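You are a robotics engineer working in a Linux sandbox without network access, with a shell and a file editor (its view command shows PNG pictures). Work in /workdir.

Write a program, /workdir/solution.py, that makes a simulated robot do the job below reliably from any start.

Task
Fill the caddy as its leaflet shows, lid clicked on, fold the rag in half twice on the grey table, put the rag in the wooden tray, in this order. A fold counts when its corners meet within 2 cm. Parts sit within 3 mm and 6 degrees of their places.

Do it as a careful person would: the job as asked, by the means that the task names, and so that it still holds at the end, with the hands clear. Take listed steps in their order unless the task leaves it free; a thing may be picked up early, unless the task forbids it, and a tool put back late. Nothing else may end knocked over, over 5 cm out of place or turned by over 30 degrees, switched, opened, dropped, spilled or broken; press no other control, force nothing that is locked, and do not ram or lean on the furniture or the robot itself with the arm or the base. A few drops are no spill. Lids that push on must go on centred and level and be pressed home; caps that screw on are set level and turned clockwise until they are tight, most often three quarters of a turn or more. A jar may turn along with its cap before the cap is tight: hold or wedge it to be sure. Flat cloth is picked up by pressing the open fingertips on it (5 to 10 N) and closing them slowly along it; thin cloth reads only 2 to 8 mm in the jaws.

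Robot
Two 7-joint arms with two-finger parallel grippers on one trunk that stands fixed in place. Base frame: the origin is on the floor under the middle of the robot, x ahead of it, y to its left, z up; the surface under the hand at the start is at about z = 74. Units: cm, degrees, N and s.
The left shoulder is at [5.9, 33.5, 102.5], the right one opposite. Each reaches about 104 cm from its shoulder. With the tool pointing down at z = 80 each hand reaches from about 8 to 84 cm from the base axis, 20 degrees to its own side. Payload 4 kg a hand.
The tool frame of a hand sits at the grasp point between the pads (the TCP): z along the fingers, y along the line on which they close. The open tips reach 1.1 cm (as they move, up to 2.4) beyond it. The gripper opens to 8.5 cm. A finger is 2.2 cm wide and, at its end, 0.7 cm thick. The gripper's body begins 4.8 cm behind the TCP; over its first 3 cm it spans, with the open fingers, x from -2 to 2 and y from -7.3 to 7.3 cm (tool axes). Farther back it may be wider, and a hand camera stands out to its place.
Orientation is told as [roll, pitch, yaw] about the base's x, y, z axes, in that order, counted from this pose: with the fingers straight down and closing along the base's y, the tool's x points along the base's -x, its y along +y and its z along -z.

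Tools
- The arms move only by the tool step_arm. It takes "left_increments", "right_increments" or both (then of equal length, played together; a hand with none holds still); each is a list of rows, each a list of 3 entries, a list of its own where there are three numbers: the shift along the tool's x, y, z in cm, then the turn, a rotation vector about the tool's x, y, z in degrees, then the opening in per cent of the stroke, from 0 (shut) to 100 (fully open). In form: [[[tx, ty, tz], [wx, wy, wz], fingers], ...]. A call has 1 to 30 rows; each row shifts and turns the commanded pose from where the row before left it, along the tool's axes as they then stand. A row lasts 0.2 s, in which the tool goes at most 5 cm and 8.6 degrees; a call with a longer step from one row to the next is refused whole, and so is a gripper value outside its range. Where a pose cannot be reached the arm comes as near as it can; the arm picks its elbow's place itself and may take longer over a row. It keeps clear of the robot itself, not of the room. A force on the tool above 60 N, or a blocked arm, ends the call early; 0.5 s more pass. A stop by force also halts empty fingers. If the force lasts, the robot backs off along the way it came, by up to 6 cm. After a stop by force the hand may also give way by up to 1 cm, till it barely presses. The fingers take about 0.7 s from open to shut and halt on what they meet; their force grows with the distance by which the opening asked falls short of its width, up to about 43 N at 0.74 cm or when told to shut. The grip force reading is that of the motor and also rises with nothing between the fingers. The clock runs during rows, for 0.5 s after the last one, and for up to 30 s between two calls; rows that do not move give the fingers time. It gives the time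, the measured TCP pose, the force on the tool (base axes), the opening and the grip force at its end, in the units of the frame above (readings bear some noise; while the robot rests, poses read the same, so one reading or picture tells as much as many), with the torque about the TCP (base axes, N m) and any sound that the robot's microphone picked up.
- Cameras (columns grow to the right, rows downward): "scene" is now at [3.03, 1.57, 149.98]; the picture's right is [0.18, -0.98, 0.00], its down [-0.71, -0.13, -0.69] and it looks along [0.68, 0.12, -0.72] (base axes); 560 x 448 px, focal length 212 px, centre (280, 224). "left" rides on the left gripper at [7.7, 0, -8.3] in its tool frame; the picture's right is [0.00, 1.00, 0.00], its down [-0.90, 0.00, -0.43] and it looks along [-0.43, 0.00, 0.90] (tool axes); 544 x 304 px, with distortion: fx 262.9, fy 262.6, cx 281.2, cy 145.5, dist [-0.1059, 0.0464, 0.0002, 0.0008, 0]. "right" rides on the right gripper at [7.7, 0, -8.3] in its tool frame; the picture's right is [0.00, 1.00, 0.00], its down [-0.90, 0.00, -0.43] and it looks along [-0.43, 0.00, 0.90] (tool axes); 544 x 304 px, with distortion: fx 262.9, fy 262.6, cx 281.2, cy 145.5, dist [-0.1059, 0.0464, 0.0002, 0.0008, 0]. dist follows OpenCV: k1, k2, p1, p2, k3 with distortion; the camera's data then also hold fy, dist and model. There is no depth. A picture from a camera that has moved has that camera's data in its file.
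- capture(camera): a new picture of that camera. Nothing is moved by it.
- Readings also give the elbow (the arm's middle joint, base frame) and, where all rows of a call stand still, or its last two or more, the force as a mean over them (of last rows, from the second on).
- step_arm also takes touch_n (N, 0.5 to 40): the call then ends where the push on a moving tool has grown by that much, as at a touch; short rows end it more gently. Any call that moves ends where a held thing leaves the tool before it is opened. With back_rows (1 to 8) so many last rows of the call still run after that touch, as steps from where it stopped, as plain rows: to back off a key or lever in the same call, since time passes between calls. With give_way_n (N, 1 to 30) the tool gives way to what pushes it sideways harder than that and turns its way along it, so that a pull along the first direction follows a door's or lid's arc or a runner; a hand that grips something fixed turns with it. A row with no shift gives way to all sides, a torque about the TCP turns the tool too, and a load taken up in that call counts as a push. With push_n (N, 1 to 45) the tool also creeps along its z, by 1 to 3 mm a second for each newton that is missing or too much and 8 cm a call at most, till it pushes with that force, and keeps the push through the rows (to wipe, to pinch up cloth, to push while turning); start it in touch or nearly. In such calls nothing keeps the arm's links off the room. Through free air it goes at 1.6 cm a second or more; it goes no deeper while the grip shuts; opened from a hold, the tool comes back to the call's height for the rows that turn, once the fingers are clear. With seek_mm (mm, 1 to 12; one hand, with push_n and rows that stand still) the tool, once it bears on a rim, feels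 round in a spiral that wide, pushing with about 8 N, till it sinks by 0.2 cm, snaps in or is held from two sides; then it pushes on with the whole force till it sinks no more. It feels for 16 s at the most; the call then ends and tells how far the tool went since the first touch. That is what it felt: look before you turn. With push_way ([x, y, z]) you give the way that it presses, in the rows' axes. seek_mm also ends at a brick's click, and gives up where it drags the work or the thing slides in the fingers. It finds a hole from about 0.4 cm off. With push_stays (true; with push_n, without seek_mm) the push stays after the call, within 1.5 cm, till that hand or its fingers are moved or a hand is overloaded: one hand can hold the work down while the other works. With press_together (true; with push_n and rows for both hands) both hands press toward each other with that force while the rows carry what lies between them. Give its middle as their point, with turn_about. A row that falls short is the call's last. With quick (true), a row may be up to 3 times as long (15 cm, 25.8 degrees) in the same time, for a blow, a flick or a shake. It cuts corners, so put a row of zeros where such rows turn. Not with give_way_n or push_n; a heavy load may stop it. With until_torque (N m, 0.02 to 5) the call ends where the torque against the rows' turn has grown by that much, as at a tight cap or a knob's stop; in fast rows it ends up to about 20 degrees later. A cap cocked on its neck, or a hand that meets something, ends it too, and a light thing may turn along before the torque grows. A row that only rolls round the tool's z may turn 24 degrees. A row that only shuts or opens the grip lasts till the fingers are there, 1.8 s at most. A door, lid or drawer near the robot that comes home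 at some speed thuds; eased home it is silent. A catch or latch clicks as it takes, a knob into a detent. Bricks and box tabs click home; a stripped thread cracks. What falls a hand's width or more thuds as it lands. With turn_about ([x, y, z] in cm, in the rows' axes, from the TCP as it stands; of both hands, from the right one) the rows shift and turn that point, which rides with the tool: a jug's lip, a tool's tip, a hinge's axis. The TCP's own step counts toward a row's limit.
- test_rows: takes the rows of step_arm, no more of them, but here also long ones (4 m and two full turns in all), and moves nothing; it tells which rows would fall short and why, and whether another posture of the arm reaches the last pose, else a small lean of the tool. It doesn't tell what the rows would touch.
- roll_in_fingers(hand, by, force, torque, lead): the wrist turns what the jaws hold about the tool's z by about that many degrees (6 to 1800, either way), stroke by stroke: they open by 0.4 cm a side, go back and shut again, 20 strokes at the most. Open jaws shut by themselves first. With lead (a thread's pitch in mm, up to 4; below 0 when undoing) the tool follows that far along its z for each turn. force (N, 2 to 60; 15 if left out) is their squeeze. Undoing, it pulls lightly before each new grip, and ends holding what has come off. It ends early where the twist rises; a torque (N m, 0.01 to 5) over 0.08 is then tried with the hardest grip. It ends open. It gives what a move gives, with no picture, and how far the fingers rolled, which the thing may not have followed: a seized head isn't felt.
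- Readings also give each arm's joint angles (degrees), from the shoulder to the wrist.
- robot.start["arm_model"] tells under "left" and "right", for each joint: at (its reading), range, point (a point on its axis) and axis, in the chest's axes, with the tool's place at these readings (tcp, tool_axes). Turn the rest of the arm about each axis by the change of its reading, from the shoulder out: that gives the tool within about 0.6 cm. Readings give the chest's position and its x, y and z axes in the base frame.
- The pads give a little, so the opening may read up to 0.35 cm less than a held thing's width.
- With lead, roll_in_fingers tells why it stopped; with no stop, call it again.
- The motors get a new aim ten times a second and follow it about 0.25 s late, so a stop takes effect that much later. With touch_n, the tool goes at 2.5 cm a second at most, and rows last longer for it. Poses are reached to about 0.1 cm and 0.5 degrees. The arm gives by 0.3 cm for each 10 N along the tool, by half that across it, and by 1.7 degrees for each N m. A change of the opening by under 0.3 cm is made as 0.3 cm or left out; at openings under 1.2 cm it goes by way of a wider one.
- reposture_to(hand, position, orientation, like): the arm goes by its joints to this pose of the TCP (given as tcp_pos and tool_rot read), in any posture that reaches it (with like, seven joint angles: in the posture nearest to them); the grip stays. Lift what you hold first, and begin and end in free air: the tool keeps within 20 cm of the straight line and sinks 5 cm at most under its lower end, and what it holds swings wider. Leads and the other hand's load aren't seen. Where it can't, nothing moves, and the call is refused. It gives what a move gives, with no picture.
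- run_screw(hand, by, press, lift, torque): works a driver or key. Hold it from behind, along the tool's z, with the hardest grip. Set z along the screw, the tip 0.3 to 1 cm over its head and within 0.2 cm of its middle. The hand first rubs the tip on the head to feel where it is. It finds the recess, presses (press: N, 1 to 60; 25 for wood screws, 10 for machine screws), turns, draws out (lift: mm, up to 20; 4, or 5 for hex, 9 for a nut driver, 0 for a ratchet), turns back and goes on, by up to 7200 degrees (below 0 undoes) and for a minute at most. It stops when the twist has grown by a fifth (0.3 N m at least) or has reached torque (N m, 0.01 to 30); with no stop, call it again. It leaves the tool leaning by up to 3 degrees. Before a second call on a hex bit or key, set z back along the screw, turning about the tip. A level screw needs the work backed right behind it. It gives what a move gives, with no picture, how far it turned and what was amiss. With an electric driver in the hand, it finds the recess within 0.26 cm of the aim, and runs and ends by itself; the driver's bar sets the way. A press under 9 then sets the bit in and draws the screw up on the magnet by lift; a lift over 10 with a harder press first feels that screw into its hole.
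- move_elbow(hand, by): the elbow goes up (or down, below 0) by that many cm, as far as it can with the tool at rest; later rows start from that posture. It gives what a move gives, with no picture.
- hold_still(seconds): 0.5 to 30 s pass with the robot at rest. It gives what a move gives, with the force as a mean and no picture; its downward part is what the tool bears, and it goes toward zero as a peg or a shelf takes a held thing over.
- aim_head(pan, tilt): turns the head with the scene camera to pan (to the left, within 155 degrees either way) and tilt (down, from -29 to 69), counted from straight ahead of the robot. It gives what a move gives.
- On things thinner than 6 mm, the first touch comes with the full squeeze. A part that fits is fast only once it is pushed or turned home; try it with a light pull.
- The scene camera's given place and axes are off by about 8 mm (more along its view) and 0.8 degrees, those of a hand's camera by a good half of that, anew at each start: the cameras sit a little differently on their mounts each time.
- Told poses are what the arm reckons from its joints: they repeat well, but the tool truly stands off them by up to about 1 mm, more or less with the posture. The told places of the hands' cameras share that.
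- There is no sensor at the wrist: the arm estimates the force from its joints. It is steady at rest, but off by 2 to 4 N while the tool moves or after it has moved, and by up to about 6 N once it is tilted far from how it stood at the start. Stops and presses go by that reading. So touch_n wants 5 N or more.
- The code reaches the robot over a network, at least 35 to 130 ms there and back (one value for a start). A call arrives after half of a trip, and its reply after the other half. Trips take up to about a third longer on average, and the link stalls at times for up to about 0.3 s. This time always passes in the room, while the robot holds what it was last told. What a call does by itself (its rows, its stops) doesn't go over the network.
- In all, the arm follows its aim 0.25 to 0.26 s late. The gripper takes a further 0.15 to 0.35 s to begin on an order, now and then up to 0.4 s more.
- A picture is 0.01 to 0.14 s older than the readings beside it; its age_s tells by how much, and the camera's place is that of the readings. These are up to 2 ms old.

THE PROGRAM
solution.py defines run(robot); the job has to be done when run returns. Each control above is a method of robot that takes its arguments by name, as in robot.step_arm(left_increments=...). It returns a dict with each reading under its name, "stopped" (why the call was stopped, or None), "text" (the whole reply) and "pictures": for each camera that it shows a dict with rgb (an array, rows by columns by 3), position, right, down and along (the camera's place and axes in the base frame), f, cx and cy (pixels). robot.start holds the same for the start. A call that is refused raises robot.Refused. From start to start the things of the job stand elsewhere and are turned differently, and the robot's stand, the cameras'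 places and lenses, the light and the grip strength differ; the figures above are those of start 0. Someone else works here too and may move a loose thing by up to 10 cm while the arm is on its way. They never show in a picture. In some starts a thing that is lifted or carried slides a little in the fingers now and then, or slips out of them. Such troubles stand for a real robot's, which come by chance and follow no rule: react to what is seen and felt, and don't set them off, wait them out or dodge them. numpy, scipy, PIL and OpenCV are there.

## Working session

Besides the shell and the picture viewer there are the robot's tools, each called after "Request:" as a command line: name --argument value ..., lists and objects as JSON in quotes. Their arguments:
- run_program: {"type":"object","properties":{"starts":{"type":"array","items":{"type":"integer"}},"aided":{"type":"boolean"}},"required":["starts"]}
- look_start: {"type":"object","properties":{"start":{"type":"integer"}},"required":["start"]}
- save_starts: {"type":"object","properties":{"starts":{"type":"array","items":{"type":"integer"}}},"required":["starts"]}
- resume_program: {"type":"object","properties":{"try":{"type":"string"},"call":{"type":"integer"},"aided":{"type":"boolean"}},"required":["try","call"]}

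Start 0 reads:
clock: 0.0
left_tcp_pos: [42.69, 17.02, 105.85]
left_tool_rot: [0.1, 0.1, 0.0]
left_wrist_force: [0.0, 0.0, 0.0]
left_ft_torque: [0.0, 0.0, 0.0]
left_width: 8.52
left_finger_force: 0.2
left_joint angles: [-5.7, 16.6, -38.9, 88.5, 10.6, 78.6, 145.9]
left_elbow: [17.5, 34.79, 142.92]
right_tcp_pos: [49.8, -21.9, 104.59]
right_tool_rot: [-0.1, -0.2, -0.1]
right_wrist_force: [0.0, 0.0, 0.0]
right_ft_torque: [0.0, 0.0, 0.0]
right_width: 8.52
right_finger_force: 0.1
right_joint angles: [-22.5, 32.2, -62.9, 80.6, 28.6, 84.1, 140.5]
right_elbow: [25.91, -42.21, 138.4]
chest position: [0.01, -0.01, 102.5]
chest axes: [[1.0, -0.0002, 0.0], [0.0002, 1.0, 0.0], [0.0, 0.0, 1.0]]
head pan, tilt: [10.4, 46.1]
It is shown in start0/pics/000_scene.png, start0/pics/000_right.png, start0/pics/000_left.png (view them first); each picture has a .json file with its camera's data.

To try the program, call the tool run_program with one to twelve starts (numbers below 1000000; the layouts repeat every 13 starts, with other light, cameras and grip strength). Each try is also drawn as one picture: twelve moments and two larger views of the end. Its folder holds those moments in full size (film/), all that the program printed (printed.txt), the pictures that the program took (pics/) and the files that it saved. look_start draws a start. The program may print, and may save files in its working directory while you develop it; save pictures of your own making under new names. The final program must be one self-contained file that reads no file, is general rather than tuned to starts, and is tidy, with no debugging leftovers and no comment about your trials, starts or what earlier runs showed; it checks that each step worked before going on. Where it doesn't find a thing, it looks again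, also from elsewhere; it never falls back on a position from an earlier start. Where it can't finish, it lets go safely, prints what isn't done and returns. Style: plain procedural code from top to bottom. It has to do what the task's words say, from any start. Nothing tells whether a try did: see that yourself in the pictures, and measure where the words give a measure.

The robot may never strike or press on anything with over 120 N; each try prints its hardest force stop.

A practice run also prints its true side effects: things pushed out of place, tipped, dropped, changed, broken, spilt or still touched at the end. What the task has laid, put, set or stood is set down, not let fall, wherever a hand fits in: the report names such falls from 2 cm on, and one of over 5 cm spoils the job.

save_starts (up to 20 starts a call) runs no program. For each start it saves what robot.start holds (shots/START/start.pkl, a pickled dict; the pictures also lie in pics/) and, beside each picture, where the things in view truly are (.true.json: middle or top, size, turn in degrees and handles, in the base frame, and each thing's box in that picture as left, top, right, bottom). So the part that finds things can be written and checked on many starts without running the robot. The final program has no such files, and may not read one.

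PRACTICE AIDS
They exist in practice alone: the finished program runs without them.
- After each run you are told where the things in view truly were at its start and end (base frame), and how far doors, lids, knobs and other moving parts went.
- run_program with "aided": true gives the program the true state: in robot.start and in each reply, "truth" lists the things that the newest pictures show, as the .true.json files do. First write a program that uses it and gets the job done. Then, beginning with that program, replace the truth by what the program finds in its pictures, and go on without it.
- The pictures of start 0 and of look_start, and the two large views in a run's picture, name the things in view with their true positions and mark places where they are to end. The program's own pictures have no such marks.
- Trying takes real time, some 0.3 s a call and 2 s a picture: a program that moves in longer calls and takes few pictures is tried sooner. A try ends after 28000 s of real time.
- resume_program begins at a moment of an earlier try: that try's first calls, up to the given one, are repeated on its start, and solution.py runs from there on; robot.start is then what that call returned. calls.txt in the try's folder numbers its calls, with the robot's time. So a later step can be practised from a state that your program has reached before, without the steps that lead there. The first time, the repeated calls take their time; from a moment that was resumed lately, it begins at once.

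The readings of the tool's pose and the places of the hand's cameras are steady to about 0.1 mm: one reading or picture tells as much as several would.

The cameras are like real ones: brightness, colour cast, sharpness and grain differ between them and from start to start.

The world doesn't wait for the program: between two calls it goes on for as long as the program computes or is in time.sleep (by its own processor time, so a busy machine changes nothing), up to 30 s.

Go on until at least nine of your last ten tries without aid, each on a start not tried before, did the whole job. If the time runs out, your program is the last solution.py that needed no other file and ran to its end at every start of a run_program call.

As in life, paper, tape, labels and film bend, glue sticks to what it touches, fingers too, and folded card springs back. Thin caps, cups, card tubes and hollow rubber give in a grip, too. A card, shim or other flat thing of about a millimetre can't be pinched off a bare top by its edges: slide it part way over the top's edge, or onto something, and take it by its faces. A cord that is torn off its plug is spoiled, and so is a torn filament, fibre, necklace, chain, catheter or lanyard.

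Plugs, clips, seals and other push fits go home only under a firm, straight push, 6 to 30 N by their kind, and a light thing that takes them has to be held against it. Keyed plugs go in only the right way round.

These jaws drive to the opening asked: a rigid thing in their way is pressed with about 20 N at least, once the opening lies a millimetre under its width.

```bash
cd /workdir; ls -laR . | head -50; cat start0/pics/*.json; nproc; free -g; python3 -c "import cv2, scipy, numpy; print(cv2.__version__, scipy.__version__, numpy.__version__)"
```

```text
.:
total 16
drwxr-xr-x  4 agent agent 4096 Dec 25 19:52 .
drwxr-xr-x 22 root  root  4096 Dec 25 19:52 ..
drwxr-xr-x  2 agent agent 4096 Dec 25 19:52 pics
drwxr-xr-x  3 agent agent 4096 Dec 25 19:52 start0

./pics:
total 8
drwxr-xr-x 2 agent agent 4096 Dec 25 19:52 .
drwxr-xr-x 4 agent agent 4096 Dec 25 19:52 ..

./start0:
total 12
drwxr-xr-x 3 agent agent 4096 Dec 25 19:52 .
drwxr-xr-x 4 agent agent 4096 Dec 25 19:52 ..
drwxr-xr-x 2 agent agent 4096 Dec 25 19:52 pics

./start0/pics:
total 896
drwxr-xr-x 2 agent agent   4096 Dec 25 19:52 .
drwxr-xr-x 3 agent agent   4096 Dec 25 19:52 ..
-rw-r--r-- 1 agent agent    272 Jan  1  1970 000_left.json
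-rw-r--r-- 1 agent agent 237812 Jan  1  1970 000_left.png
-rw-r--r-- 1 agent agent    272 Jan  1  1970 000_right.json
-rw-r--r-- 1 agent agent 239305 Jan  1  1970 000_right.png
-rw-r--r-- 1 agent agent    194 Jan  1  1970 000_scene.json
-rw-r--r-- 1 agent agent 411954 Jan  1  1970 000_scene.png
{"position": [35.01, 17.15, 114.22], "right": [-0.0001, 1.0, 0.0005], "down": [0.9033, -0.0001, 0.4289], "along": [0.4289, 0.0005, -0.9033], "f": 262.9, "cx": 281.2, "cy": 145.5, "fy": 262.6, "dist": [-0.1059, 0.0464, 0.0002, 0.0008, 0], "model": "radial", "age_s": 0.028}{"position": [42.07, -21.93, 112.83], "right": [0.001, 1.0, -0.0014], "down": [0.9016, -0.0004, 0.4327], "along": [0.4327, -0.0016, -0.9016], "f": 262.9, "cx": 281.2, "cy": 145.5, "fy": 262.6, "dist": [-0.1059, 0.0464, 0.0002, 0.0008, 0], "model": "radial", "age_s": 0.03}{"position": [3.03, 1.57, 149.98], "right": [0.1799, -0.9837, 0.0], "down": [-0.7085, -0.1296, -0.6938], "along": [0.6824, 0.1248, -0.7202], "f": 211.8, "cx": 280.0, "cy": 224.0, "age_s": 0.039}2
               total        used        free      shared  buff/cache   available
Mem:               3           0           3           0           0           3
Swap:              0           0           0
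4.12.0 1.16.1 2.3.5
```

View /workdir/start0/pics/000_scene.png

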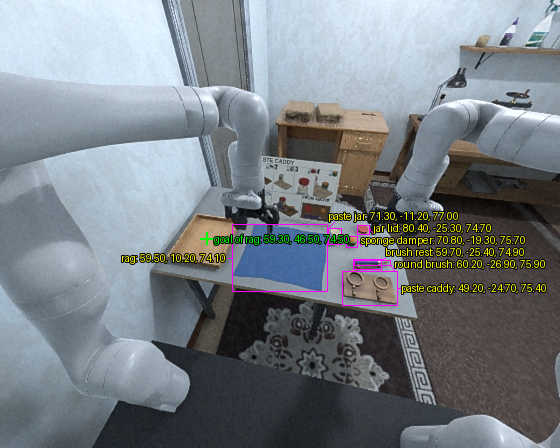

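View /workdir/start0/pics/000_right.png

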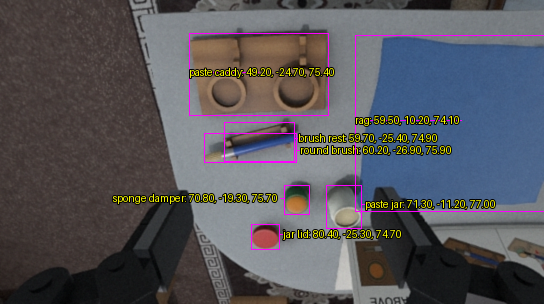

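View /workdir/start0/pics/000_left.png

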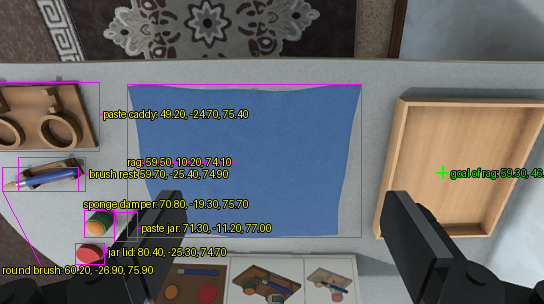

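Request:
save_starts --starts '[0,1,2,3,4,5,6,7,8,9,10,11,12]'

```text
shots/0: start.pkl, pics/000_scene.true.json, pics/000_right.true.json, pics/000_left.true.json
shots/1: start.pkl, pics/000_scene.true.json, pics/000_right.true.json, pics/000_left.true.json
shots/2: start.pkl, pics/000_scene.true.json, pics/000_right.true.json, pics/000_left.true.json
shots/3: start.pkl, pics/000_scene.true.json, pics/000_right.true.json, pics/000_left.true.json
shots/4: start.pkl, pics/000_scene.true.json, pics/000_right.true.json, pics/000_left.true.json
shots/5: start.pkl, pics/000_scene.true.json, pics/000_right.true.json, pics/000_left.true.json
shots/6: start.pkl, pics/000_scene.true.json, pics/000_right.true.json, pics/000_left.true.json
shots/7: start.pkl, pics/000_scene.true.json, pics/000_right.true.json, pics/000_left.true.json
shots/8: start.pkl, pics/000_scene.true.json, pics/000_right.true.json, pics/000_left.true.json
shots/9: start.pkl, pics/000_scene.true.json, pics/000_right.true.json, pics/000_left.true.json
shots/10: start.pkl, pics/000_scene.true.json, pics/000_right.true.json, pics/000_left.true.json
shots/11: start.pkl, pics/000_scene.true.json, pics/000_right.true.json, pics/000_left.true.json
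shots/12: start.pkl, pics/000_scene.true.json, pics/000_right.true.json, pics/000_left.true.json
```

```bash
cd /workdir; ls -R shots/0; cat shots/0/pics/*.true.json; python3 -c "
import pickle
d=pickle.load(open('shots/0/start.pkl','rb'))
for k,v in d.items():
    if k=='pictures':
        for c,p in v.items(): print(c,{kk:(vv if kk!='rgb' else vv.shape) for kk,vv in p.items()})
    else: print(k,repr(v))
"
```

```text
shots/0:
pics
start.pkl

shots/0/pics:
000_left.json
000_left.png
000_left.true.json
000_right.json
000_right.png
000_right.true.json
000_scene.json
000_scene.png
000_scene.true.json
{"time_s": 0.0, "things": [{"name": "paste caddy", "centre": [49.2, -24.7, 75.4], "size": [19.0, 11.0, 2.8], "yaw": -88.0, "tilt": 0, "foot_top_z": [74.0, 76.8], "box": [-1, 82, 99, 151]}, {"name": "paste jar", "centre": [71.3, -11.2, 77.0], "size": [5.0, 5.0, 6.0], "yaw": 64.0, "tilt": 0, "foot_top_z": [74.0, 80.0], "box": [114, 212, 137, 241]}, {"name": "sponge damper", "centre": [70.8, -19.3, 75.7], "size": [4.2, 4.2, 3.4], "yaw": -79.0, "tilt": 0, "foot_top_z": [74.0, 77.4], "box": [84, 210, 114, 237]}, {"name": "round brush", "centre": [60.2, -26.9, 75.9], "size": [15.0, 1.4, 1.4], "yaw": -76.0, "tilt": 15, "foot_top_z": [75.0, 76.7], "box": [2, 167, 78, 191]}, {"name": "jar lid", "centre": [80.4, -25.3, 74.7], "size": [5.2, 5.2, 1.4], "yaw": -108.0, "tilt": 0, "foot_top_z": [74.0, 75.4], "box": [75, 243, 104, 264]}, {"name": "rag", "centre": [59.5, 10.2, 74.1], "corners": [[74.1, -8.0, 74.1], [74.0, 28.2, 74.3], [44.0, 29.0, 74.1], [44.1, -7.2, 74.1]], "top_z": 74.3, "own_corners": [[44.0, 29.0, 74.1], [44.1, -7.2, 74.1], [74.1, -8.0, 74.1], [74.0, 28.2, 74.3]], "lies_open": 1.0, "box": [127, 84, 361, 237]}, {"name": "grey table", "top": [70.3, 11.0, 74.0], "size": [102.0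, 58.0], "yaw": -90.0}, {"name": "wooden tray", "top": [59.3, 46.5, 74.5], "size": [21.6, 25.6], "yaw": -90.0}, {"name": "brush rest", "centre": [59.7, -25.4, 74.9], "size": [11.0, 3.6, 1.9], "yaw": -76.0, "tilt": 0, "foot_top_z": [74.0, 75.9], "box": [18, 157, 85, 191]}]}{"time_s": 0.0, "things": [{"name": "paste caddy", "centre": [49.2, -24.7, 75.4], "size": [19.0, 11.0, 2.8], "yaw": -88.0, "tilt": 0, "foot_top_z": [74.0, 76.8], "box": [189, 33, 328, 115]}, {"name": "paste jar", "centre": [71.3, -11.2, 77.0], "size": [5.0, 5.0, 6.0], "yaw": 64.0, "tilt": 0, "foot_top_z": [74.0, 80.0], "box": [326, 185, 361, 228]}, {"name": "sponge damper", "centre": [70.8, -19.3, 75.7], "size": [4.2, 4.2, 3.4], "yaw": -79.0, "tilt": 0, "foot_top_z": [74.0, 77.4], "box": [284, 185, 309, 214]}, {"name": "round brush", "centre": [60.2, -26.9, 75.9], "size": [15.0, 1.4, 1.4], "yaw": -76.0, "tilt": 15, "foot_top_z": [75.0, 76.7], "box": [204, 133, 296, 162]}, {"name": "jar lid", "centre": [80.4, -25.3, 74.7], "size": [5.2, 5.2, 1.4], "yaw": -108.0, "tilt": 0, "foot_top_z": [74.0, 75.4], "box": [251, 224, 279, 249]}, {"name": "rag", "centre": [59.5, 10.2, 74.1], "corners": [[74.1, -8.0, 74.1], [74.0, 28.2, 74.3], [44.0, 29.0, 74.1], [44.1, -7.2, 74.1]], "top_z": 74.3, "own_corners": [[44.0, 29.0, 74.1], [44.1, -7.2, 74.1], [74.1, -8.0, 74.1], [74.0, 28.2, 74.3]], "lies_open": 1.0, "box": [355, 35, 567, 211]}, {"name": "grey table", "top": [70.3, 11.0, 74.0], "size": [102.0, 58.0], "yaw": -90.0}, {"name": "wooden tray", "top": [59.3, 46.5, 74.5], "size": [21.6, 25.6], "yaw": -90.0}, {"name": "brush rest", "centre": [59.7, -25.4, 74.9], "size": [11.0, 3.6, 1.9], "yaw": -76.0, "tilt": 0, "foot_top_z": [74.0, 75.9], "box": [224, 122, 294, 161]}]}{"time_s": 0.0, "things": [{"name": "paste caddy",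 "centre": [49.2, -24.7, 75.4], "size": [19.0, 11.0, 2.8], "yaw": -88.0, "tilt": 0, "foot_top_z": [74.0, 76.8], "box": [342, 271, 397, 305]}, {"name": "paste jar", "centre": [71.3, -11.2, 77.0], "size": [5.0, 5.0, 6.0], "yaw": 64.0, "tilt": 0, "foot_top_z": [74.0, 80.0], "box": [328, 228, 341, 244]}, {"name": "sponge damper", "centre": [70.8, -19.3, 75.7], "size": [4.2, 4.2, 3.4], "yaw": -79.0, "tilt": 0, "foot_top_z": [74.0, 77.4], "box": [346, 236, 357, 247]}, {"name": "round brush", "centre": [60.2, -26.9, 75.9], "size": [15.0, 1.4, 1.4], "yaw": -76.0, "tilt": 15, "foot_top_z": [75.0, 76.7], "box": [354, 260, 390, 265]}, {"name": "jar lid", "centre": [80.4, -25.3, 74.7], "size": [5.2, 5.2, 1.4], "yaw": -108.0, "tilt": 0, "foot_top_z": [74.0, 75.4], "box": [357, 225, 369, 234]}, {"name": "rag", "centre": [59.5, 10.2, 74.1], "corners": [[74.1, -8.0, 74.1], [74.0, 28.2, 74.3], [44.0, 29.0, 74.1], [44.1, -7.2, 74.1]], "top_z": 74.3, "own_corners": [[44.0, 29.0, 74.1], [44.1, -7.2, 74.1], [74.1, -8.0, 74.1], [74.0, 28.2, 74.3]], "lies_open": 1.0, "box": [232, 224, 327, 291]}, {"name": "grey table", "top": [70.3, 11.0, 74.0], "size": [102.0, 58.0], "yaw": -90.0}, {"name": "wooden tray", "top": [59.3, 46.5, 74.5], "size": [21.6, 25.6], "yaw": -90.0}, {"name": "brush rest", "centre": [59.7, -25.4, 74.9], "size": [11.0, 3.6, 1.9], "yaw": -76.0, "tilt": 0, "foot_top_z": [74.0, 75.9], "box": [353, 259, 381, 269]}]}stopped None
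text 'clock: 0.0\nleft_tcp_pos: [42.69, 17.02, 105.85]\nleft_tool_rot: [0.1, 0.1, 0.0]\nleft_wrist_force: [0.0, 0.0, 0.0]\nleft_ft_torque: [0.0, 0.0, 0.0]\nleft_width: 8.52\nleft_finger_force: 0.2\nleft_joint angles: [-5.7, 16.6, -38.9, 88.5, 10.6, 78.6, 145.9]\nleft_elbow: [17.5, 34.79, 142.92]\nright_tcp_pos: [49.8, -21.9, 104.59]\nright_tool_rot: [-0.1, -0.2, -0.1]\nright_wrist_force: [0.0, 0.0, 0.0]\nright_ft_torque: [0.0, 0.0, 0.0]\nright_width: 8.52\nright_finger_force: 0.1\nright_joint angles: [-22.5, 32.2, -62.9, 80.6, 28.6, 84.1, 140.5]\nright_elbow: [25.91, -42.21, 138.4]\nchest position: [0.01, -0.01, 102.5]\nchest axes: [[1.0, -0.0002, 0.0], [0.0002, 1.0, 0.0], [0.0, 0.0, 1.0]]\nhead pan, tilt: [10.4, 46.1]'
clock 0.0
left_tcp_pos [42.69, 17.02, 105.85]
left_tool_rot [0.1, 0.1, 0.0]
left_wrist_force [0.0, 0.0, 0.0]
left_ft_torque [0.0, 0.0, 0.0]
left_width 8.52
left_finger_force 0.2
left_joint angles [-5.7, 16.6, -38.9, 88.5, 10.6, 78.6, 145.9]
left_elbow [17.5, 34.79, 142.92]
right_tcp_pos [49.8, -21.9, 104.59]
right_tool_rot [-0.1, -0.2, -0.1]
right_wrist_force [0.0, 0.0, 0.0]
right_ft_torque [0.0, 0.0, 0.0]
right_width 8.52
right_finger_force 0.1
right_joint angles [-22.5, 32.2, -62.9, 80.6, 28.6, 84.1, 140.5]
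right_elbow [25.91, -42.21, 138.4]
chest position [0.01, -0.01, 102.5]
chest axes [[1.0, -0.0002, 0.0], [0.0002, 1.0, 0.0], [0.0, 0.0, 1.0]]
head pan, tilt [10.4, 46.1]
scene {'position': array([  3.03,   1.57, 149.98]), 'right': array([ 0.1799, -0.9837,  0.    ]), 'down': array([-0.7085, -0.1296, -0.6938]), 'along': array([ 0.6824,  0.1248, -0.7202]), 'f': 211.8, 'cx': 280.0, 'cy': 224.0, 'age_s': 0.039, 'rgb': (448, 560, 3)}
right {'position': array([ 42.07, -21.93, 112.83]), 'right': array([ 0.001 ,  1.    , -0.0014]), 'down': array([ 9.016e-01, -4.000e-04,  4.327e-01]), 'along': array([ 0.4327, -0.0016, -0.9016]), 'f': 262.9, 'cx': 281.2, 'cy': 145.5, 'fy': 262.6, 'dist': array([-0.1059,  0.0464,  0.0002,  0.0008,  0.    ]), 'model': 'radial', 'age_s': 0.03, 'rgb': (304, 544, 3)}
left {'position': array([ 35.01,  17.15, 114.22]), 'right': array([-1.e-04,  1.e+00,  5.e-04]), 'down': array([ 9.033e-01, -1.000e-04,  4.289e-01]), 'along': array([ 4.289e-01,  5.000e-04, -9.033e-01]), 'f': 262.9, 'cx': 281.2, 'cy': 145.5, 'fy': 262.6, 'dist': array([-0.1059,  0.0464,  0.0002,  0.0008,  0.    ]), 'model': 'radial', 'age_s': 0.028, 'rgb': (304, 544, 3)}
arm_model {'left': {'at': [-5.71, 16.63, -38.85, 88.55, 10.56, 78.64, 145.94], 'range': [[-175.0, 175.0], [-126.0, 126.0], [-175.0, 175.0], [2.0, 145.0], [-175.0, 175.0], [-117.0, 117.0], [-175.0, 175.0]], 'point': [[6.0, 33.0, -12.84], [5.95, 33.53, 0.0], [11.88, 34.77, 20.16], [17.54, 34.83, 40.43], [34.12, 22.86, 36.41], [42.71, 17.03, 34.3], [42.68, 17.03, 17.56]], 'axis': [[0.0, 0.0, -1.0], [-0.0994, 0.995, 0.0], [0.2848, 0.0285, 0.9582], [0.5206, 0.8347, -0.1796], [0.8118, -0.5491, -0.1986], [0.5603, 0.8283, 0.0], [-0.0013, 0.0009, -1.0]], 'slides': [False, False, False, False, False, False, False], 'tcp': [42.66, 17.04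, 3.35], 'tool_axes': [[-1.0, 0.0002, 0.0013], [0.0002, 1.0, 0.0009], [-0.0013, 0.0009, -1.0]]}, 'right': {'at': [-22.52, 32.18, -62.92, 80.56, 28.62, 84.14, 140.47], 'range': [[-175.0, 175.0], [-126.0, 126.0], [-175.0, 175.0], [2.0, 145.0], [-175.0, 175.0], [-117.0, 117.0], [-175.0, 175.0]], 'point': [[6.0, -33.0, -12.84], [5.79, -33.5, 0.0], [15.9, -38.38, 17.81], [25.92, -42.22, 35.91], [41.6, -28.59, 34.12], [49.72, -21.88, 33.06], [49.76, -21.88, 16.31]], 'axis': [[0.0, 0.0, 1.0], [0.3831, 0.9237, 0.0], [-0.492, 0.204, -0.8464], [-0.5217, 0.7092, 0.4742], [-0.7683, -0.6322, 0.1004], [-0.6356, 0.772, -0.0027], [-0.003, 0.001, 1.0]], 'slides': [False, False, False, False, False, False, False], 'tcp': [49.81, -21.89, 2.11], 'tool_axes': [[-1.0, 0.0011, -0.003], [0.0011, 1.0, -0.001], [0.003, -0.001, -1.0]]}}
```

```bash
cd /workdir; mkdir -p v; cat > mont.py <<'E'
import sys,cv2,numpy as np
def mont(files,cols,out,scale=1):
    ims=[cv2.imread(f) if isinstance(f,str) else f for f in files]
    ims=[cv2.resize(i,None,fx=scale,fy=scale,interpolation=cv2.INTER_CUBIC) for i in ims]
    h=max(i.shape[0] for i in ims);w=max(i.shape[1] for i in ims)
    rows=(len(ims)+cols-1)//cols
    M=np.zeros((rows*h,cols*w,3),np.uint8)
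    for k,i in enumerate(ims): M[k//cols*h:k//cols*h+i.shape[0],k%cols*w:k%cols*w+i.shape[1]]=i
    cv2.imwrite(out,M)
if __name__=='__main__':
    mont(sys.argv[4:],int(sys.argv[2]),sys.argv[1],float(sys.argv[3]))
E
python3 mont.py v/a.png 3 1 shots/{0,1,2,3,4,5}/pics/000_scene.png; python3 mont.py v/b.png 3 1 shots/{6,7,8,9,10,11,12}/pics/000_scene.png
```

```text
(no output)
```

View /workdir/v/a.png

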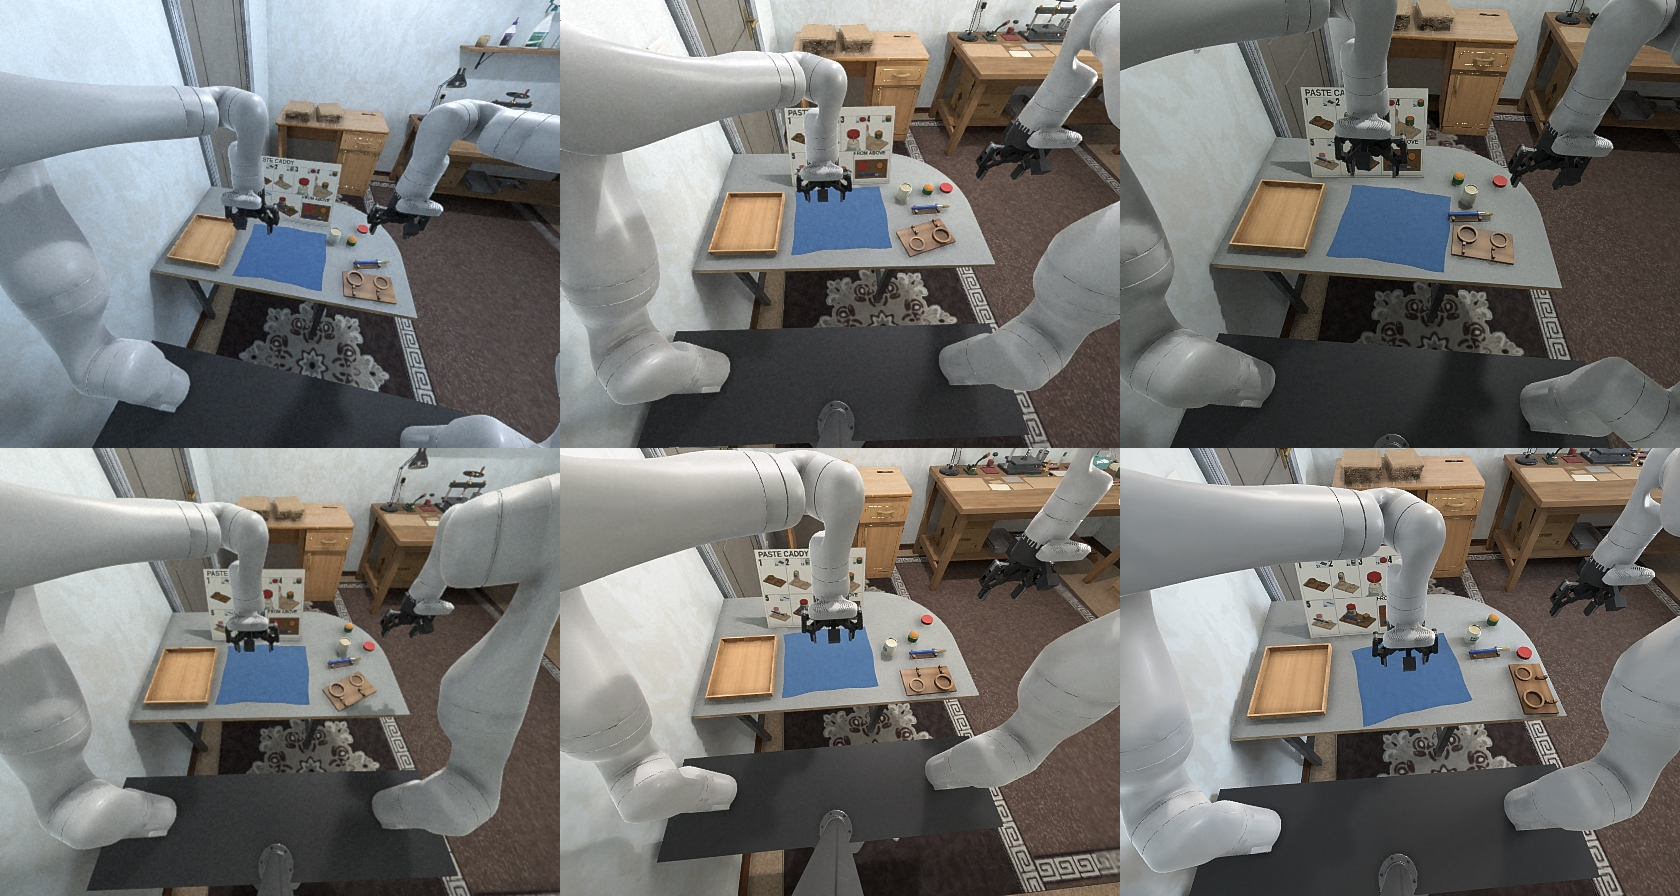

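View /workdir/v/b.png

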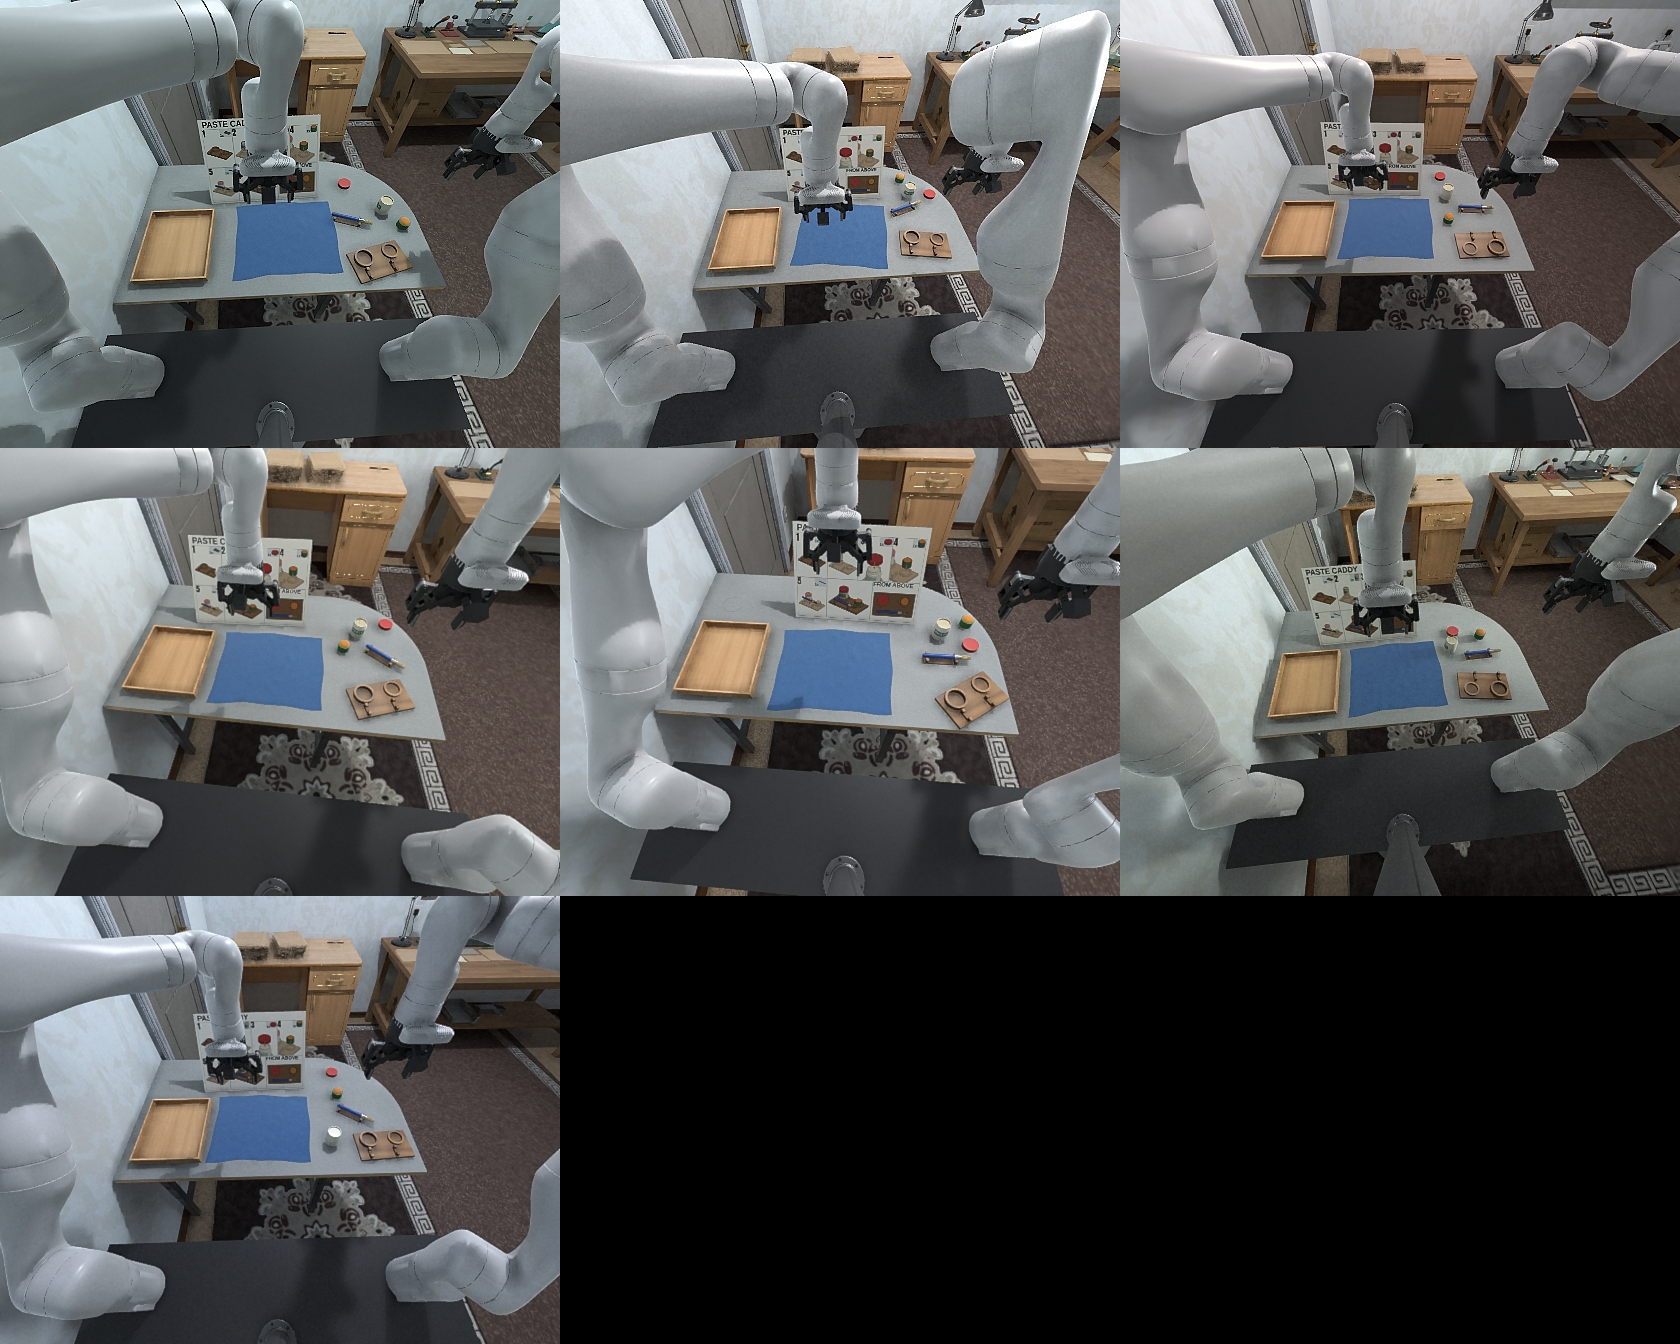

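```bash
cd /workdir; python3 -c "
import json,pickle
for s in range(13):
    T={}
    for c in ['scene','left','right']:
        for t in json.load(open(f'shots/{s}/pics/000_{c}.true.json'))['things']: T[t['name']]=t
    d=pickle.load(open(f'shots/{s}/start.pkl','rb'))
    print('---',s,d['left_tcp_pos'],d['right_tcp_pos'],d['right_tool_rot'],d['right_joint angles'],d['pictures']['right']['f'],d['pictures']['right']['dist'][:2])
    for n,t in T.items():
        print('  ',n,t.get('centre',t.get('top')),t.get('size',''),t.get('yaw',''),t.get('tilt',''),t.get('corners',''))
"
python3 mont.py v/a.png 3 1 shots/{0,1,2,3,4,5,6,7,8,9,10,11,12}/pics/000_right.png
```

```text
--- 0 [42.69, 17.02, 105.85] [49.8, -21.9, 104.59] [-0.1, -0.2, -0.1] [-22.5, 32.2, -62.9, 80.6, 28.6, 84.1, 140.5] 262.9 [-0.1059  0.0464]
   paste caddy [49.2, -24.7, 75.4] [19.0, 11.0, 2.8] -88.0 0 
   paste jar [71.3, -11.2, 77.0] [5.0, 5.0, 6.0] 64.0 0 
   sponge damper [70.8, -19.3, 75.7] [4.2, 4.2, 3.4] -79.0 0 
   round brush [60.2, -26.9, 75.9] [15.0, 1.4, 1.4] -76.0 15 
   jar lid [80.4, -25.3, 74.7] [5.2, 5.2, 1.4] -108.0 0 
   rag [59.5, 10.2, 74.1]    [[74.1, -8.0, 74.1], [74.0, 28.2, 74.3], [44.0, 29.0, 74.1], [44.1, -7.2, 74.1]]
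   grey table [70.3, 11.0, 74.0] [102.0, 58.0] -90.0  
   wooden tray [59.3, 46.5, 74.5] [21.6, 25.6] -90.0  
   brush rest [59.7, -25.4, 74.9] [11.0, 3.6, 1.9] -76.0 0 
--- 1 [45.99, 2.05, 98.16] [45.78, -42.84, 106.15] [-0.1, -0.1, 0.0] [25.9, 18.2, 55.1, 88.8, -15.0, 80.7, -149.7] 262.9 [-0.1059  0.0464]
   paste caddy [46.6, -33.9, 75.4] [19.0, 11.0, 2.8] 108.0 0 
   paste jar [66.6, -29.0, 77.0] [5.0, 5.0, 6.0] 3.0 0 
   sponge damper [69.1, -39.9, 75.7] [4.2, 4.2, 3.4] -18.0 0 
   round brush [59.5, -38.5, 75.9] [15.0, 1.4, 1.4] -86.0 15 
   jar lid [70.6, -48.4, 74.7] [5.2, 5.2, 1.4] 173.0 0 
   rag [56.9, -2.7, 74.1]    [[72.6, -19.9, 74.1], [70.3, 16.2, 74.3], [40.3, 15.1, 74.1], [42.6, -21.0, 74.1]]
   grey table [65.3, -4.0, 74.0] [102.0, 58.0] -90.0  
   wooden tray [54.3, 31.5, 75.5] [23.0, 27.0, 3.0] -90.0 0 
   brush rest [59.2, -37.1, 74.9] [11.0, 3.6, 1.9] -86.0 0 
   leaflet [83.3, -3.4, 87.3] [42.0, 19.3, 26.5] -89.0 0 
--- 2 [45.3, 8.03, 106.3] [46.51, -28.17, 104.35] [0.0, 0.0, 0.0] [-40.9, 36.4, -82.9, 88.9, 36.2, 86.7, 137.3] 262.9 [-0.1059  0.0464]
   paste caddy [48.2, -24.2, 75.4] [19.0, 11.0, 2.8] -96.0 0 
   paste jar [66.5, -21.1, 77.0] [5.0, 5.0, 6.0] 37.0 0 
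   sponge damper [75.7, -18.0, 75.7] [4.2, 4.2, 3.4] 22.0 0 
   round brush [59.0, -21.1, 75.9] [15.0, 1.4, 1.4] -84.0 15 
   jar lid [76.2, -33.6, 74.7] [5.2, 5.2, 1.4] 78.0 0 
   rag [54.5, 4.2, 74.1]    [[70.4, 21.0, 74.3], [40.5, 24.2, 74.1], [37.7, -12.0, 74.1], [67.6, -15.1, 74.1]]
   grey table [65.3, 6.0, 74.0] [102.0, 58.0] -90.0  
   wooden tray [54.3, 41.5, 74.5] [21.6, 25.6] -90.0  
   brush rest [58.6, -19.6, 74.9] [11.0, 3.6, 1.9] -84.0 0 
--- 3 [45.68, 5.5, 100.51] [52.89, -41.17, 98.63] [-0.1, -0.2, 0.0] [22.3, 31.5, 52.5, 86.2, -25.5, 74.6, -147.1] 262.9 [-0.1059  0.0464]
   paste caddy [45.9, -30.1, 75.4] [19.0, 11.0, 2.8] -63.0 0 
   paste jar [67.7, -31.6, 77.0] [5.0, 5.0, 6.0] 69.0 0 
   sponge damper [80.6, -36.9, 75.7] [4.2, 4.2, 3.4] -163.0 0 
   round brush [60.0, -30.7, 75.9] [15.0, 1.4, 1.4] -80.0 15 
   jar lid [69.1, -44.3, 74.7] [5.2, 5.2, 1.4] 120.0 0 
   rag [56.0, 3.4, 74.1]    [[70.9, 21.1, 74.3], [40.9, 22.5, 74.1], [40.2, -13.7, 74.1], [70.2, -15.1, 74.1]]
   grey table [65.3, 1.0, 74.0] [102.0, 58.0] -90.0  
   wooden tray [54.3, 36.5, 75.5] [23.0, 27.0, 3.0] -90.0 0 
   brush rest [59.6, -29.3, 74.9] [11.0, 3.6, 1.9] -80.0 0 
   leaflet [83.9, 7.4, 87.3] [42.0, 19.3, 26.5] -91.0 0 
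--- 4 [37.52, -2.47, 103.46] [44.04, -47.09, 108.71] [0.0, 0.1, 0.0] [15.2, 15.5, 48.0, 85.3, -11.5, 84.5, -147.1] 262.9 [-0.1059  0.0464]
   paste caddy [37.7, -38.2, 75.4] [19.0, 11.0, 2.8] 91.0 0 
   paste jar [52.9, -26.2, 77.0] [5.0, 5.0, 6.0] 166.0 0 
   sponge damper [58.3, -37.6, 75.7] [4.2, 4.2, 3.4] -145.0 0 
   round brush [50.0, -41.5, 75.9] [15.0, 1.4, 1.4] -89.0 15 
   jar lid [68.3, -46.8, 74.7] [5.2, 5.2, 1.4] -25.0 0 
   rag [51.4, -1.0, 74.1]    [[67.1, -18.3, 74.1], [64.8, 17.8, 74.3], [34.8, 16.9, 74.1], [37.0, -19.3, 74.1]]
   grey table [60.3, -4.0, 74.0] [102.0, 58.0] -90.0  
   wooden tray [49.3, 31.5, 74.5] [21.6, 25.6] -90.0  
   brush rest [49.8, -40.0, 74.9] [11.0, 3.6, 1.9] -89.0 0 
--- 5 [37.36, -4.57, 99.17] [47.68, -48.73, 102.07] [0.0, 0.0, 0.0] [10.7, 23.9, 46.9, 87.8, -17.7, 76.1, -142.0] 262.9 [-0.1059  0.0464]
   paste caddy [40.8, -48.3, 75.4] [19.0, 11.0, 2.8] -2.0 0 
   paste jar [63.2, -32.7, 77.0] [5.0, 5.0, 6.0] -65.0 0 
   sponge damper [71.5, -43.0, 75.7] [4.2, 4.2, 3.4] 75.0 0 
   round brush [56.3, -37.5, 75.9] [15.0, 1.4, 1.4] -87.0 15 
   jar lid [55.1, -50.5, 74.7] [5.2, 5.2, 1.4] -12.0 0 
   rag [49.8, -7.5, 74.1]    [[67.5, -22.7, 74.1], [60.8, 12.9, 74.3], [31.1, 8.1, 74.1], [37.9, -27.4, 74.1]]
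   grey table [60.3, -4.0, 74.0] [102.0, 58.0] -90.0  
   wooden tray [49.3, 31.5, 74.5] [21.6, 25.6] -90.0  
   brush rest [56.0, -36.0, 74.9] [11.0, 3.6, 1.9] -87.0 0 
--- 6 [37.61, -0.39, 105.77] [49.51, -56.64, 98.86] [0.0, 0.0, 0.0] [-9.1, 29.6, 31.8, 81.3, -15.7, 73.6, -138.0] 262.9 [-0.1059  0.0464]
   paste caddy [34.9, -36.4, 75.4] [19.0, 11.0, 2.8] -76.0 0 
   paste jar [56.5, -43.9, 77.0] [5.0, 5.0, 6.0] 159.0 0 
   sponge damper [48.9, -49.3, 75.7] [4.2, 4.2, 3.4] 84.0 0 
   round brush [51.8, -30.7, 75.9] [15.0, 1.4, 1.4] -109.0 15 
   jar lid [70.3, -31.9, 74.7] [5.2, 5.2, 1.4] -17.0 0 
   rag [46.5, -6.0, 74.1]    [[61.6, -23.8, 74.1], [60.4, 12.5, 74.3], [30.4, 12.3, 74.1], [31.6, -23.9, 74.1]]
   grey table [55.3, -4.0, 74.0] [102.0, 58.0] -90.0  
   wooden tray [44.3, 31.5, 74.5] [21.6, 25.6] -90.0  
   brush rest [52.1, -29.2, 74.9] [11.0, 3.6, 1.9] -109.0 0 
   leaflet [72.6, 1.4, 87.3] [42.0, 19.3, 26.5] -87.0 0 
--- 7 [37.59, 0.8, 101.32] [45.31, -40.92, 100.54] [0.0, 0.0, 0.0] [40.7, 30.6, 80.4, 98.4, -30.9, 78.0, -134.7] 262.9 [-0.1059  0.0464]
   paste caddy [42.2, -37.1, 75.4] [19.0, 11.0, 2.8] -98.0 0 
   paste jar [69.2, -37.2, 77.0] [5.0, 5.0, 6.0] -102.0 0 
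   sponge damper [78.5, -35.5, 75.7] [4.2, 4.2, 3.4] 82.0 0 
   round brush [60.6, -34.1, 75.9] [15.0, 1.4, 1.4] -71.0 15 
   jar lid [68.1, -47.2, 74.7] [5.2, 5.2, 1.4] -97.0 0 
   rag [50.2, -5.3, 74.1]    [[66.5, 11.0, 74.3], [36.8, 15.0, 74.1], [33.0, -21.0, 74.1], [62.8, -24.9, 74.1]]
   grey table [60.3, -4.0, 74.0] [102.0, 58.0] -90.0  
   wooden tray [49.3, 31.5, 75.5] [23.0, 27.0, 3.0] -90.0 0 
   brush rest [59.9, -32.8, 74.9] [11.0, 3.6, 1.9] -71.0 0 
   leaflet [77.3, -3.6, 87.3] [42.0, 19.3, 26.5] -91.0 0 
--- 8 [53.71, 8.76, 98.7] [45.23, -30.22, 103.3] [-0.1, -0.1, -0.1] [-46.2, 38.7, -88.1, 92.9, 38.8, 86.6, 135.8] 262.9 [-0.1059  0.0464]
   paste caddy [46.1, -33.7, 75.4] [19.0, 11.0, 2.8] 92.0 0 
   paste jar [72.5, -24.0, 77.0] [5.0, 5.0, 6.0] 106.0 0 
   sponge damper [58.5, -22.7, 75.7] [4.2, 4.2, 3.4] -50.0 0 
   round brush [64.3, -35.4, 75.9] [15.0, 1.4, 1.4] -94.0 15 
   jar lid [85.3, -22.6, 74.7] [5.2, 5.2, 1.4] 16.0 0 
   rag [56.3, 2.5, 74.1]    [[70.8, -15.8, 74.1], [70.9, 20.4, 74.3], [40.9, 21.4, 74.1], [40.8, -14.8, 74.1]]
   grey table [65.3, 1.0, 74.0] [102.0, 58.0] -90.0  
   wooden tray [54.3, 36.5, 75.5] [23.0, 27.0, 3.0] -90.0 0 
   leaflet [83.0, 8.5, 87.3] [42.0, 19.3, 26.5] -92.0 0 
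   brush rest [64.3, -33.9, 74.9] [11.0, 3.6, 1.9] -94.0 0 
--- 9 [52.89, 12.47, 101.24] [46.47, -28.16, 108.61] [0.1, 0.0, 0.0] [-39.6, 30.4, -77.5, 82.4, 29.5, 90.3, 144.2] 262.9 [-0.1059  0.0464]
   paste caddy [47.0, -28.0, 75.4] [19.0, 11.0, 2.8] -72.0 0 
   paste jar [75.1, -22.7, 77.0] [5.0, 5.0, 6.0] -108.0 0 
   sponge damper [66.7, -17.1, 75.7] [4.2, 4.2, 3.4] -170.0 0 
   round brush [63.6, -31.2, 75.9] [15.0, 1.4, 1.4] -125.0 15 
   jar lid [80.5, -33.9, 74.7] [5.2, 5.2, 1.4] -42.0 0 
   rag [55.8, 8.2, 74.1]    [[71.0, -9.5, 74.1], [69.8, 26.6, 74.3], [39.7, 26.5, 74.1], [40.9, -9.7, 74.1]]
   grey table [65.3, 6.0, 74.0] [102.0, 58.0] -90.0  
   wooden tray [54.3, 41.5, 75.5] [23.0, 27.0, 3.0] -90.0 0 
   leaflet [84.2, 18.6, 87.3] [42.0, 19.3, 26.5] -87.0 0 
   brush rest [64.3, -29.9, 74.9] [11.0, 3.6, 1.9] -125.0 0 
--- 10 [54.04, 5.55, 106.99] [42.9, -33.4, 107.02] [0.0, -0.1, -0.1] [120.1, -38.2, 79.2, 94.6, 37.5, 92.9, 138.5] 262.9 [-0.1059  0.0464]
   paste caddy [40.3, -34.6, 75.4] [19.0, 11.0, 2.8] -56.0 0 
   paste jar [64.2, -27.8, 77.0] [5.0, 5.0, 6.0] -100.0 0 
   sponge damper [69.5, -37.4, 75.7] [4.2, 4.2, 3.4] -107.0 0 
   round brush [54.0, -28.5, 75.9] [15.0, 1.4, 1.4] -90.0 15 
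   jar lid [59.9, -37.3, 74.7] [5.2, 5.2, 1.4] -167.0 0 
   rag [48.5, 6.7, 74.1]    [[63.6, -11.1, 74.1], [62.5, 25.1, 74.3], [32.5, 25.1, 74.1], [33.6, -11.1, 74.1]]
   grey table [60.3, 6.0, 74.0] [102.0, 58.0] -90.0  
   wooden tray [49.3, 41.5, 74.5] [21.6, 25.6] -90.0  
   leaflet [77.8, 0.9, 87.3] [42.0, 19.3, 26.5] -91.0 0 
   brush rest [53.8, -27.0, 74.9] [11.0, 3.6, 1.9] -90.0 0 
--- 11 [37.65, -0.35, 108.18] [41.19, -47.29, 107.62] [0.0, 0.0, 0.0] [19.2, 11.9, 51.8, 91.6, -9.5, 81.1, -146.5] 262.9 [-0.1059  0.0464]
   paste caddy [36.8, -35.0, 75.4] [19.0, 11.0, 2.8] 83.0 0 
   paste jar [55.7, -26.0, 77.0] [5.0, 5.0, 6.0] 168.0 0 
   sponge damper [61.2, -40.3, 75.7] [4.2, 4.2, 3.4] -16.0 0 
   round brush [51.5, -38.7, 75.9] [15.0, 1.4, 1.4] -89.0 15 
   jar lid [64.6, -29.1, 74.7] [5.2, 5.2, 1.4] -86.0 0 
   rag [45.3, -2.2, 74.1]    [[60.6, -19.8, 74.1], [59.1, 16.3, 74.3], [29.1, 16.0, 74.1], [30.6, -20.2, 74.1]]
   grey table [55.3, -4.0, 74.0] [102.0, 58.0] -90.0  
   wooden tray [44.3, 31.5, 74.5] [21.6, 25.6] -90.0  
   brush rest [51.3, -37.2, 74.9] [11.0, 3.6, 1.9] -89.0 0 
   leaflet [72.6, 8.0, 87.3] [42.0, 19.3, 26.5] -89.0 0 
--- 12 [53.43, 9.88, 100.22] [46.33, -28.4, 108.0] [0.0, 0.0, 0.0] [-40.6, 31.4, -79.2, 83.7, 30.7, 89.8, 143.1] 262.9 [-0.1059  0.0464]
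   paste caddy [45.8, -38.8, 75.4] [19.0, 11.0, 2.8] -86.0 0 
   paste jar [48.4, -21.0, 77.0] [5.0, 5.0, 6.0] 62.0 0 
   sponge damper [70.3, -26.4, 75.7] [4.2, 4.2, 3.4] 23.0 0 
   round brush [59.5, -31.5, 75.9] [15.0, 1.4, 1.4] -124.0 15 
   jar lid [83.8, -26.3, 74.7] [5.2, 5.2, 1.4] 64.0 0 
   rag [55.8, 4.6, 74.1]    [[70.7, 22.3, 74.3], [40.7, 23.7, 74.1], [40.0, -12.5, 74.1], [70.0, -13.9, 74.1]]
   grey table [65.3, 1.0, 74.0] [102.0, 58.0] -90.0  
   wooden tray [54.3, 36.5, 75.5] [23.0, 27.0, 3.0] -90.0 0 
   leaflet [83.6, 7.9, 87.3] [42.0, 19.3, 26.5] -89.0 0 
   brush rest [60.2, -30.2, 74.9] [11.0, 3.6, 1.9] -124.0 0 
```

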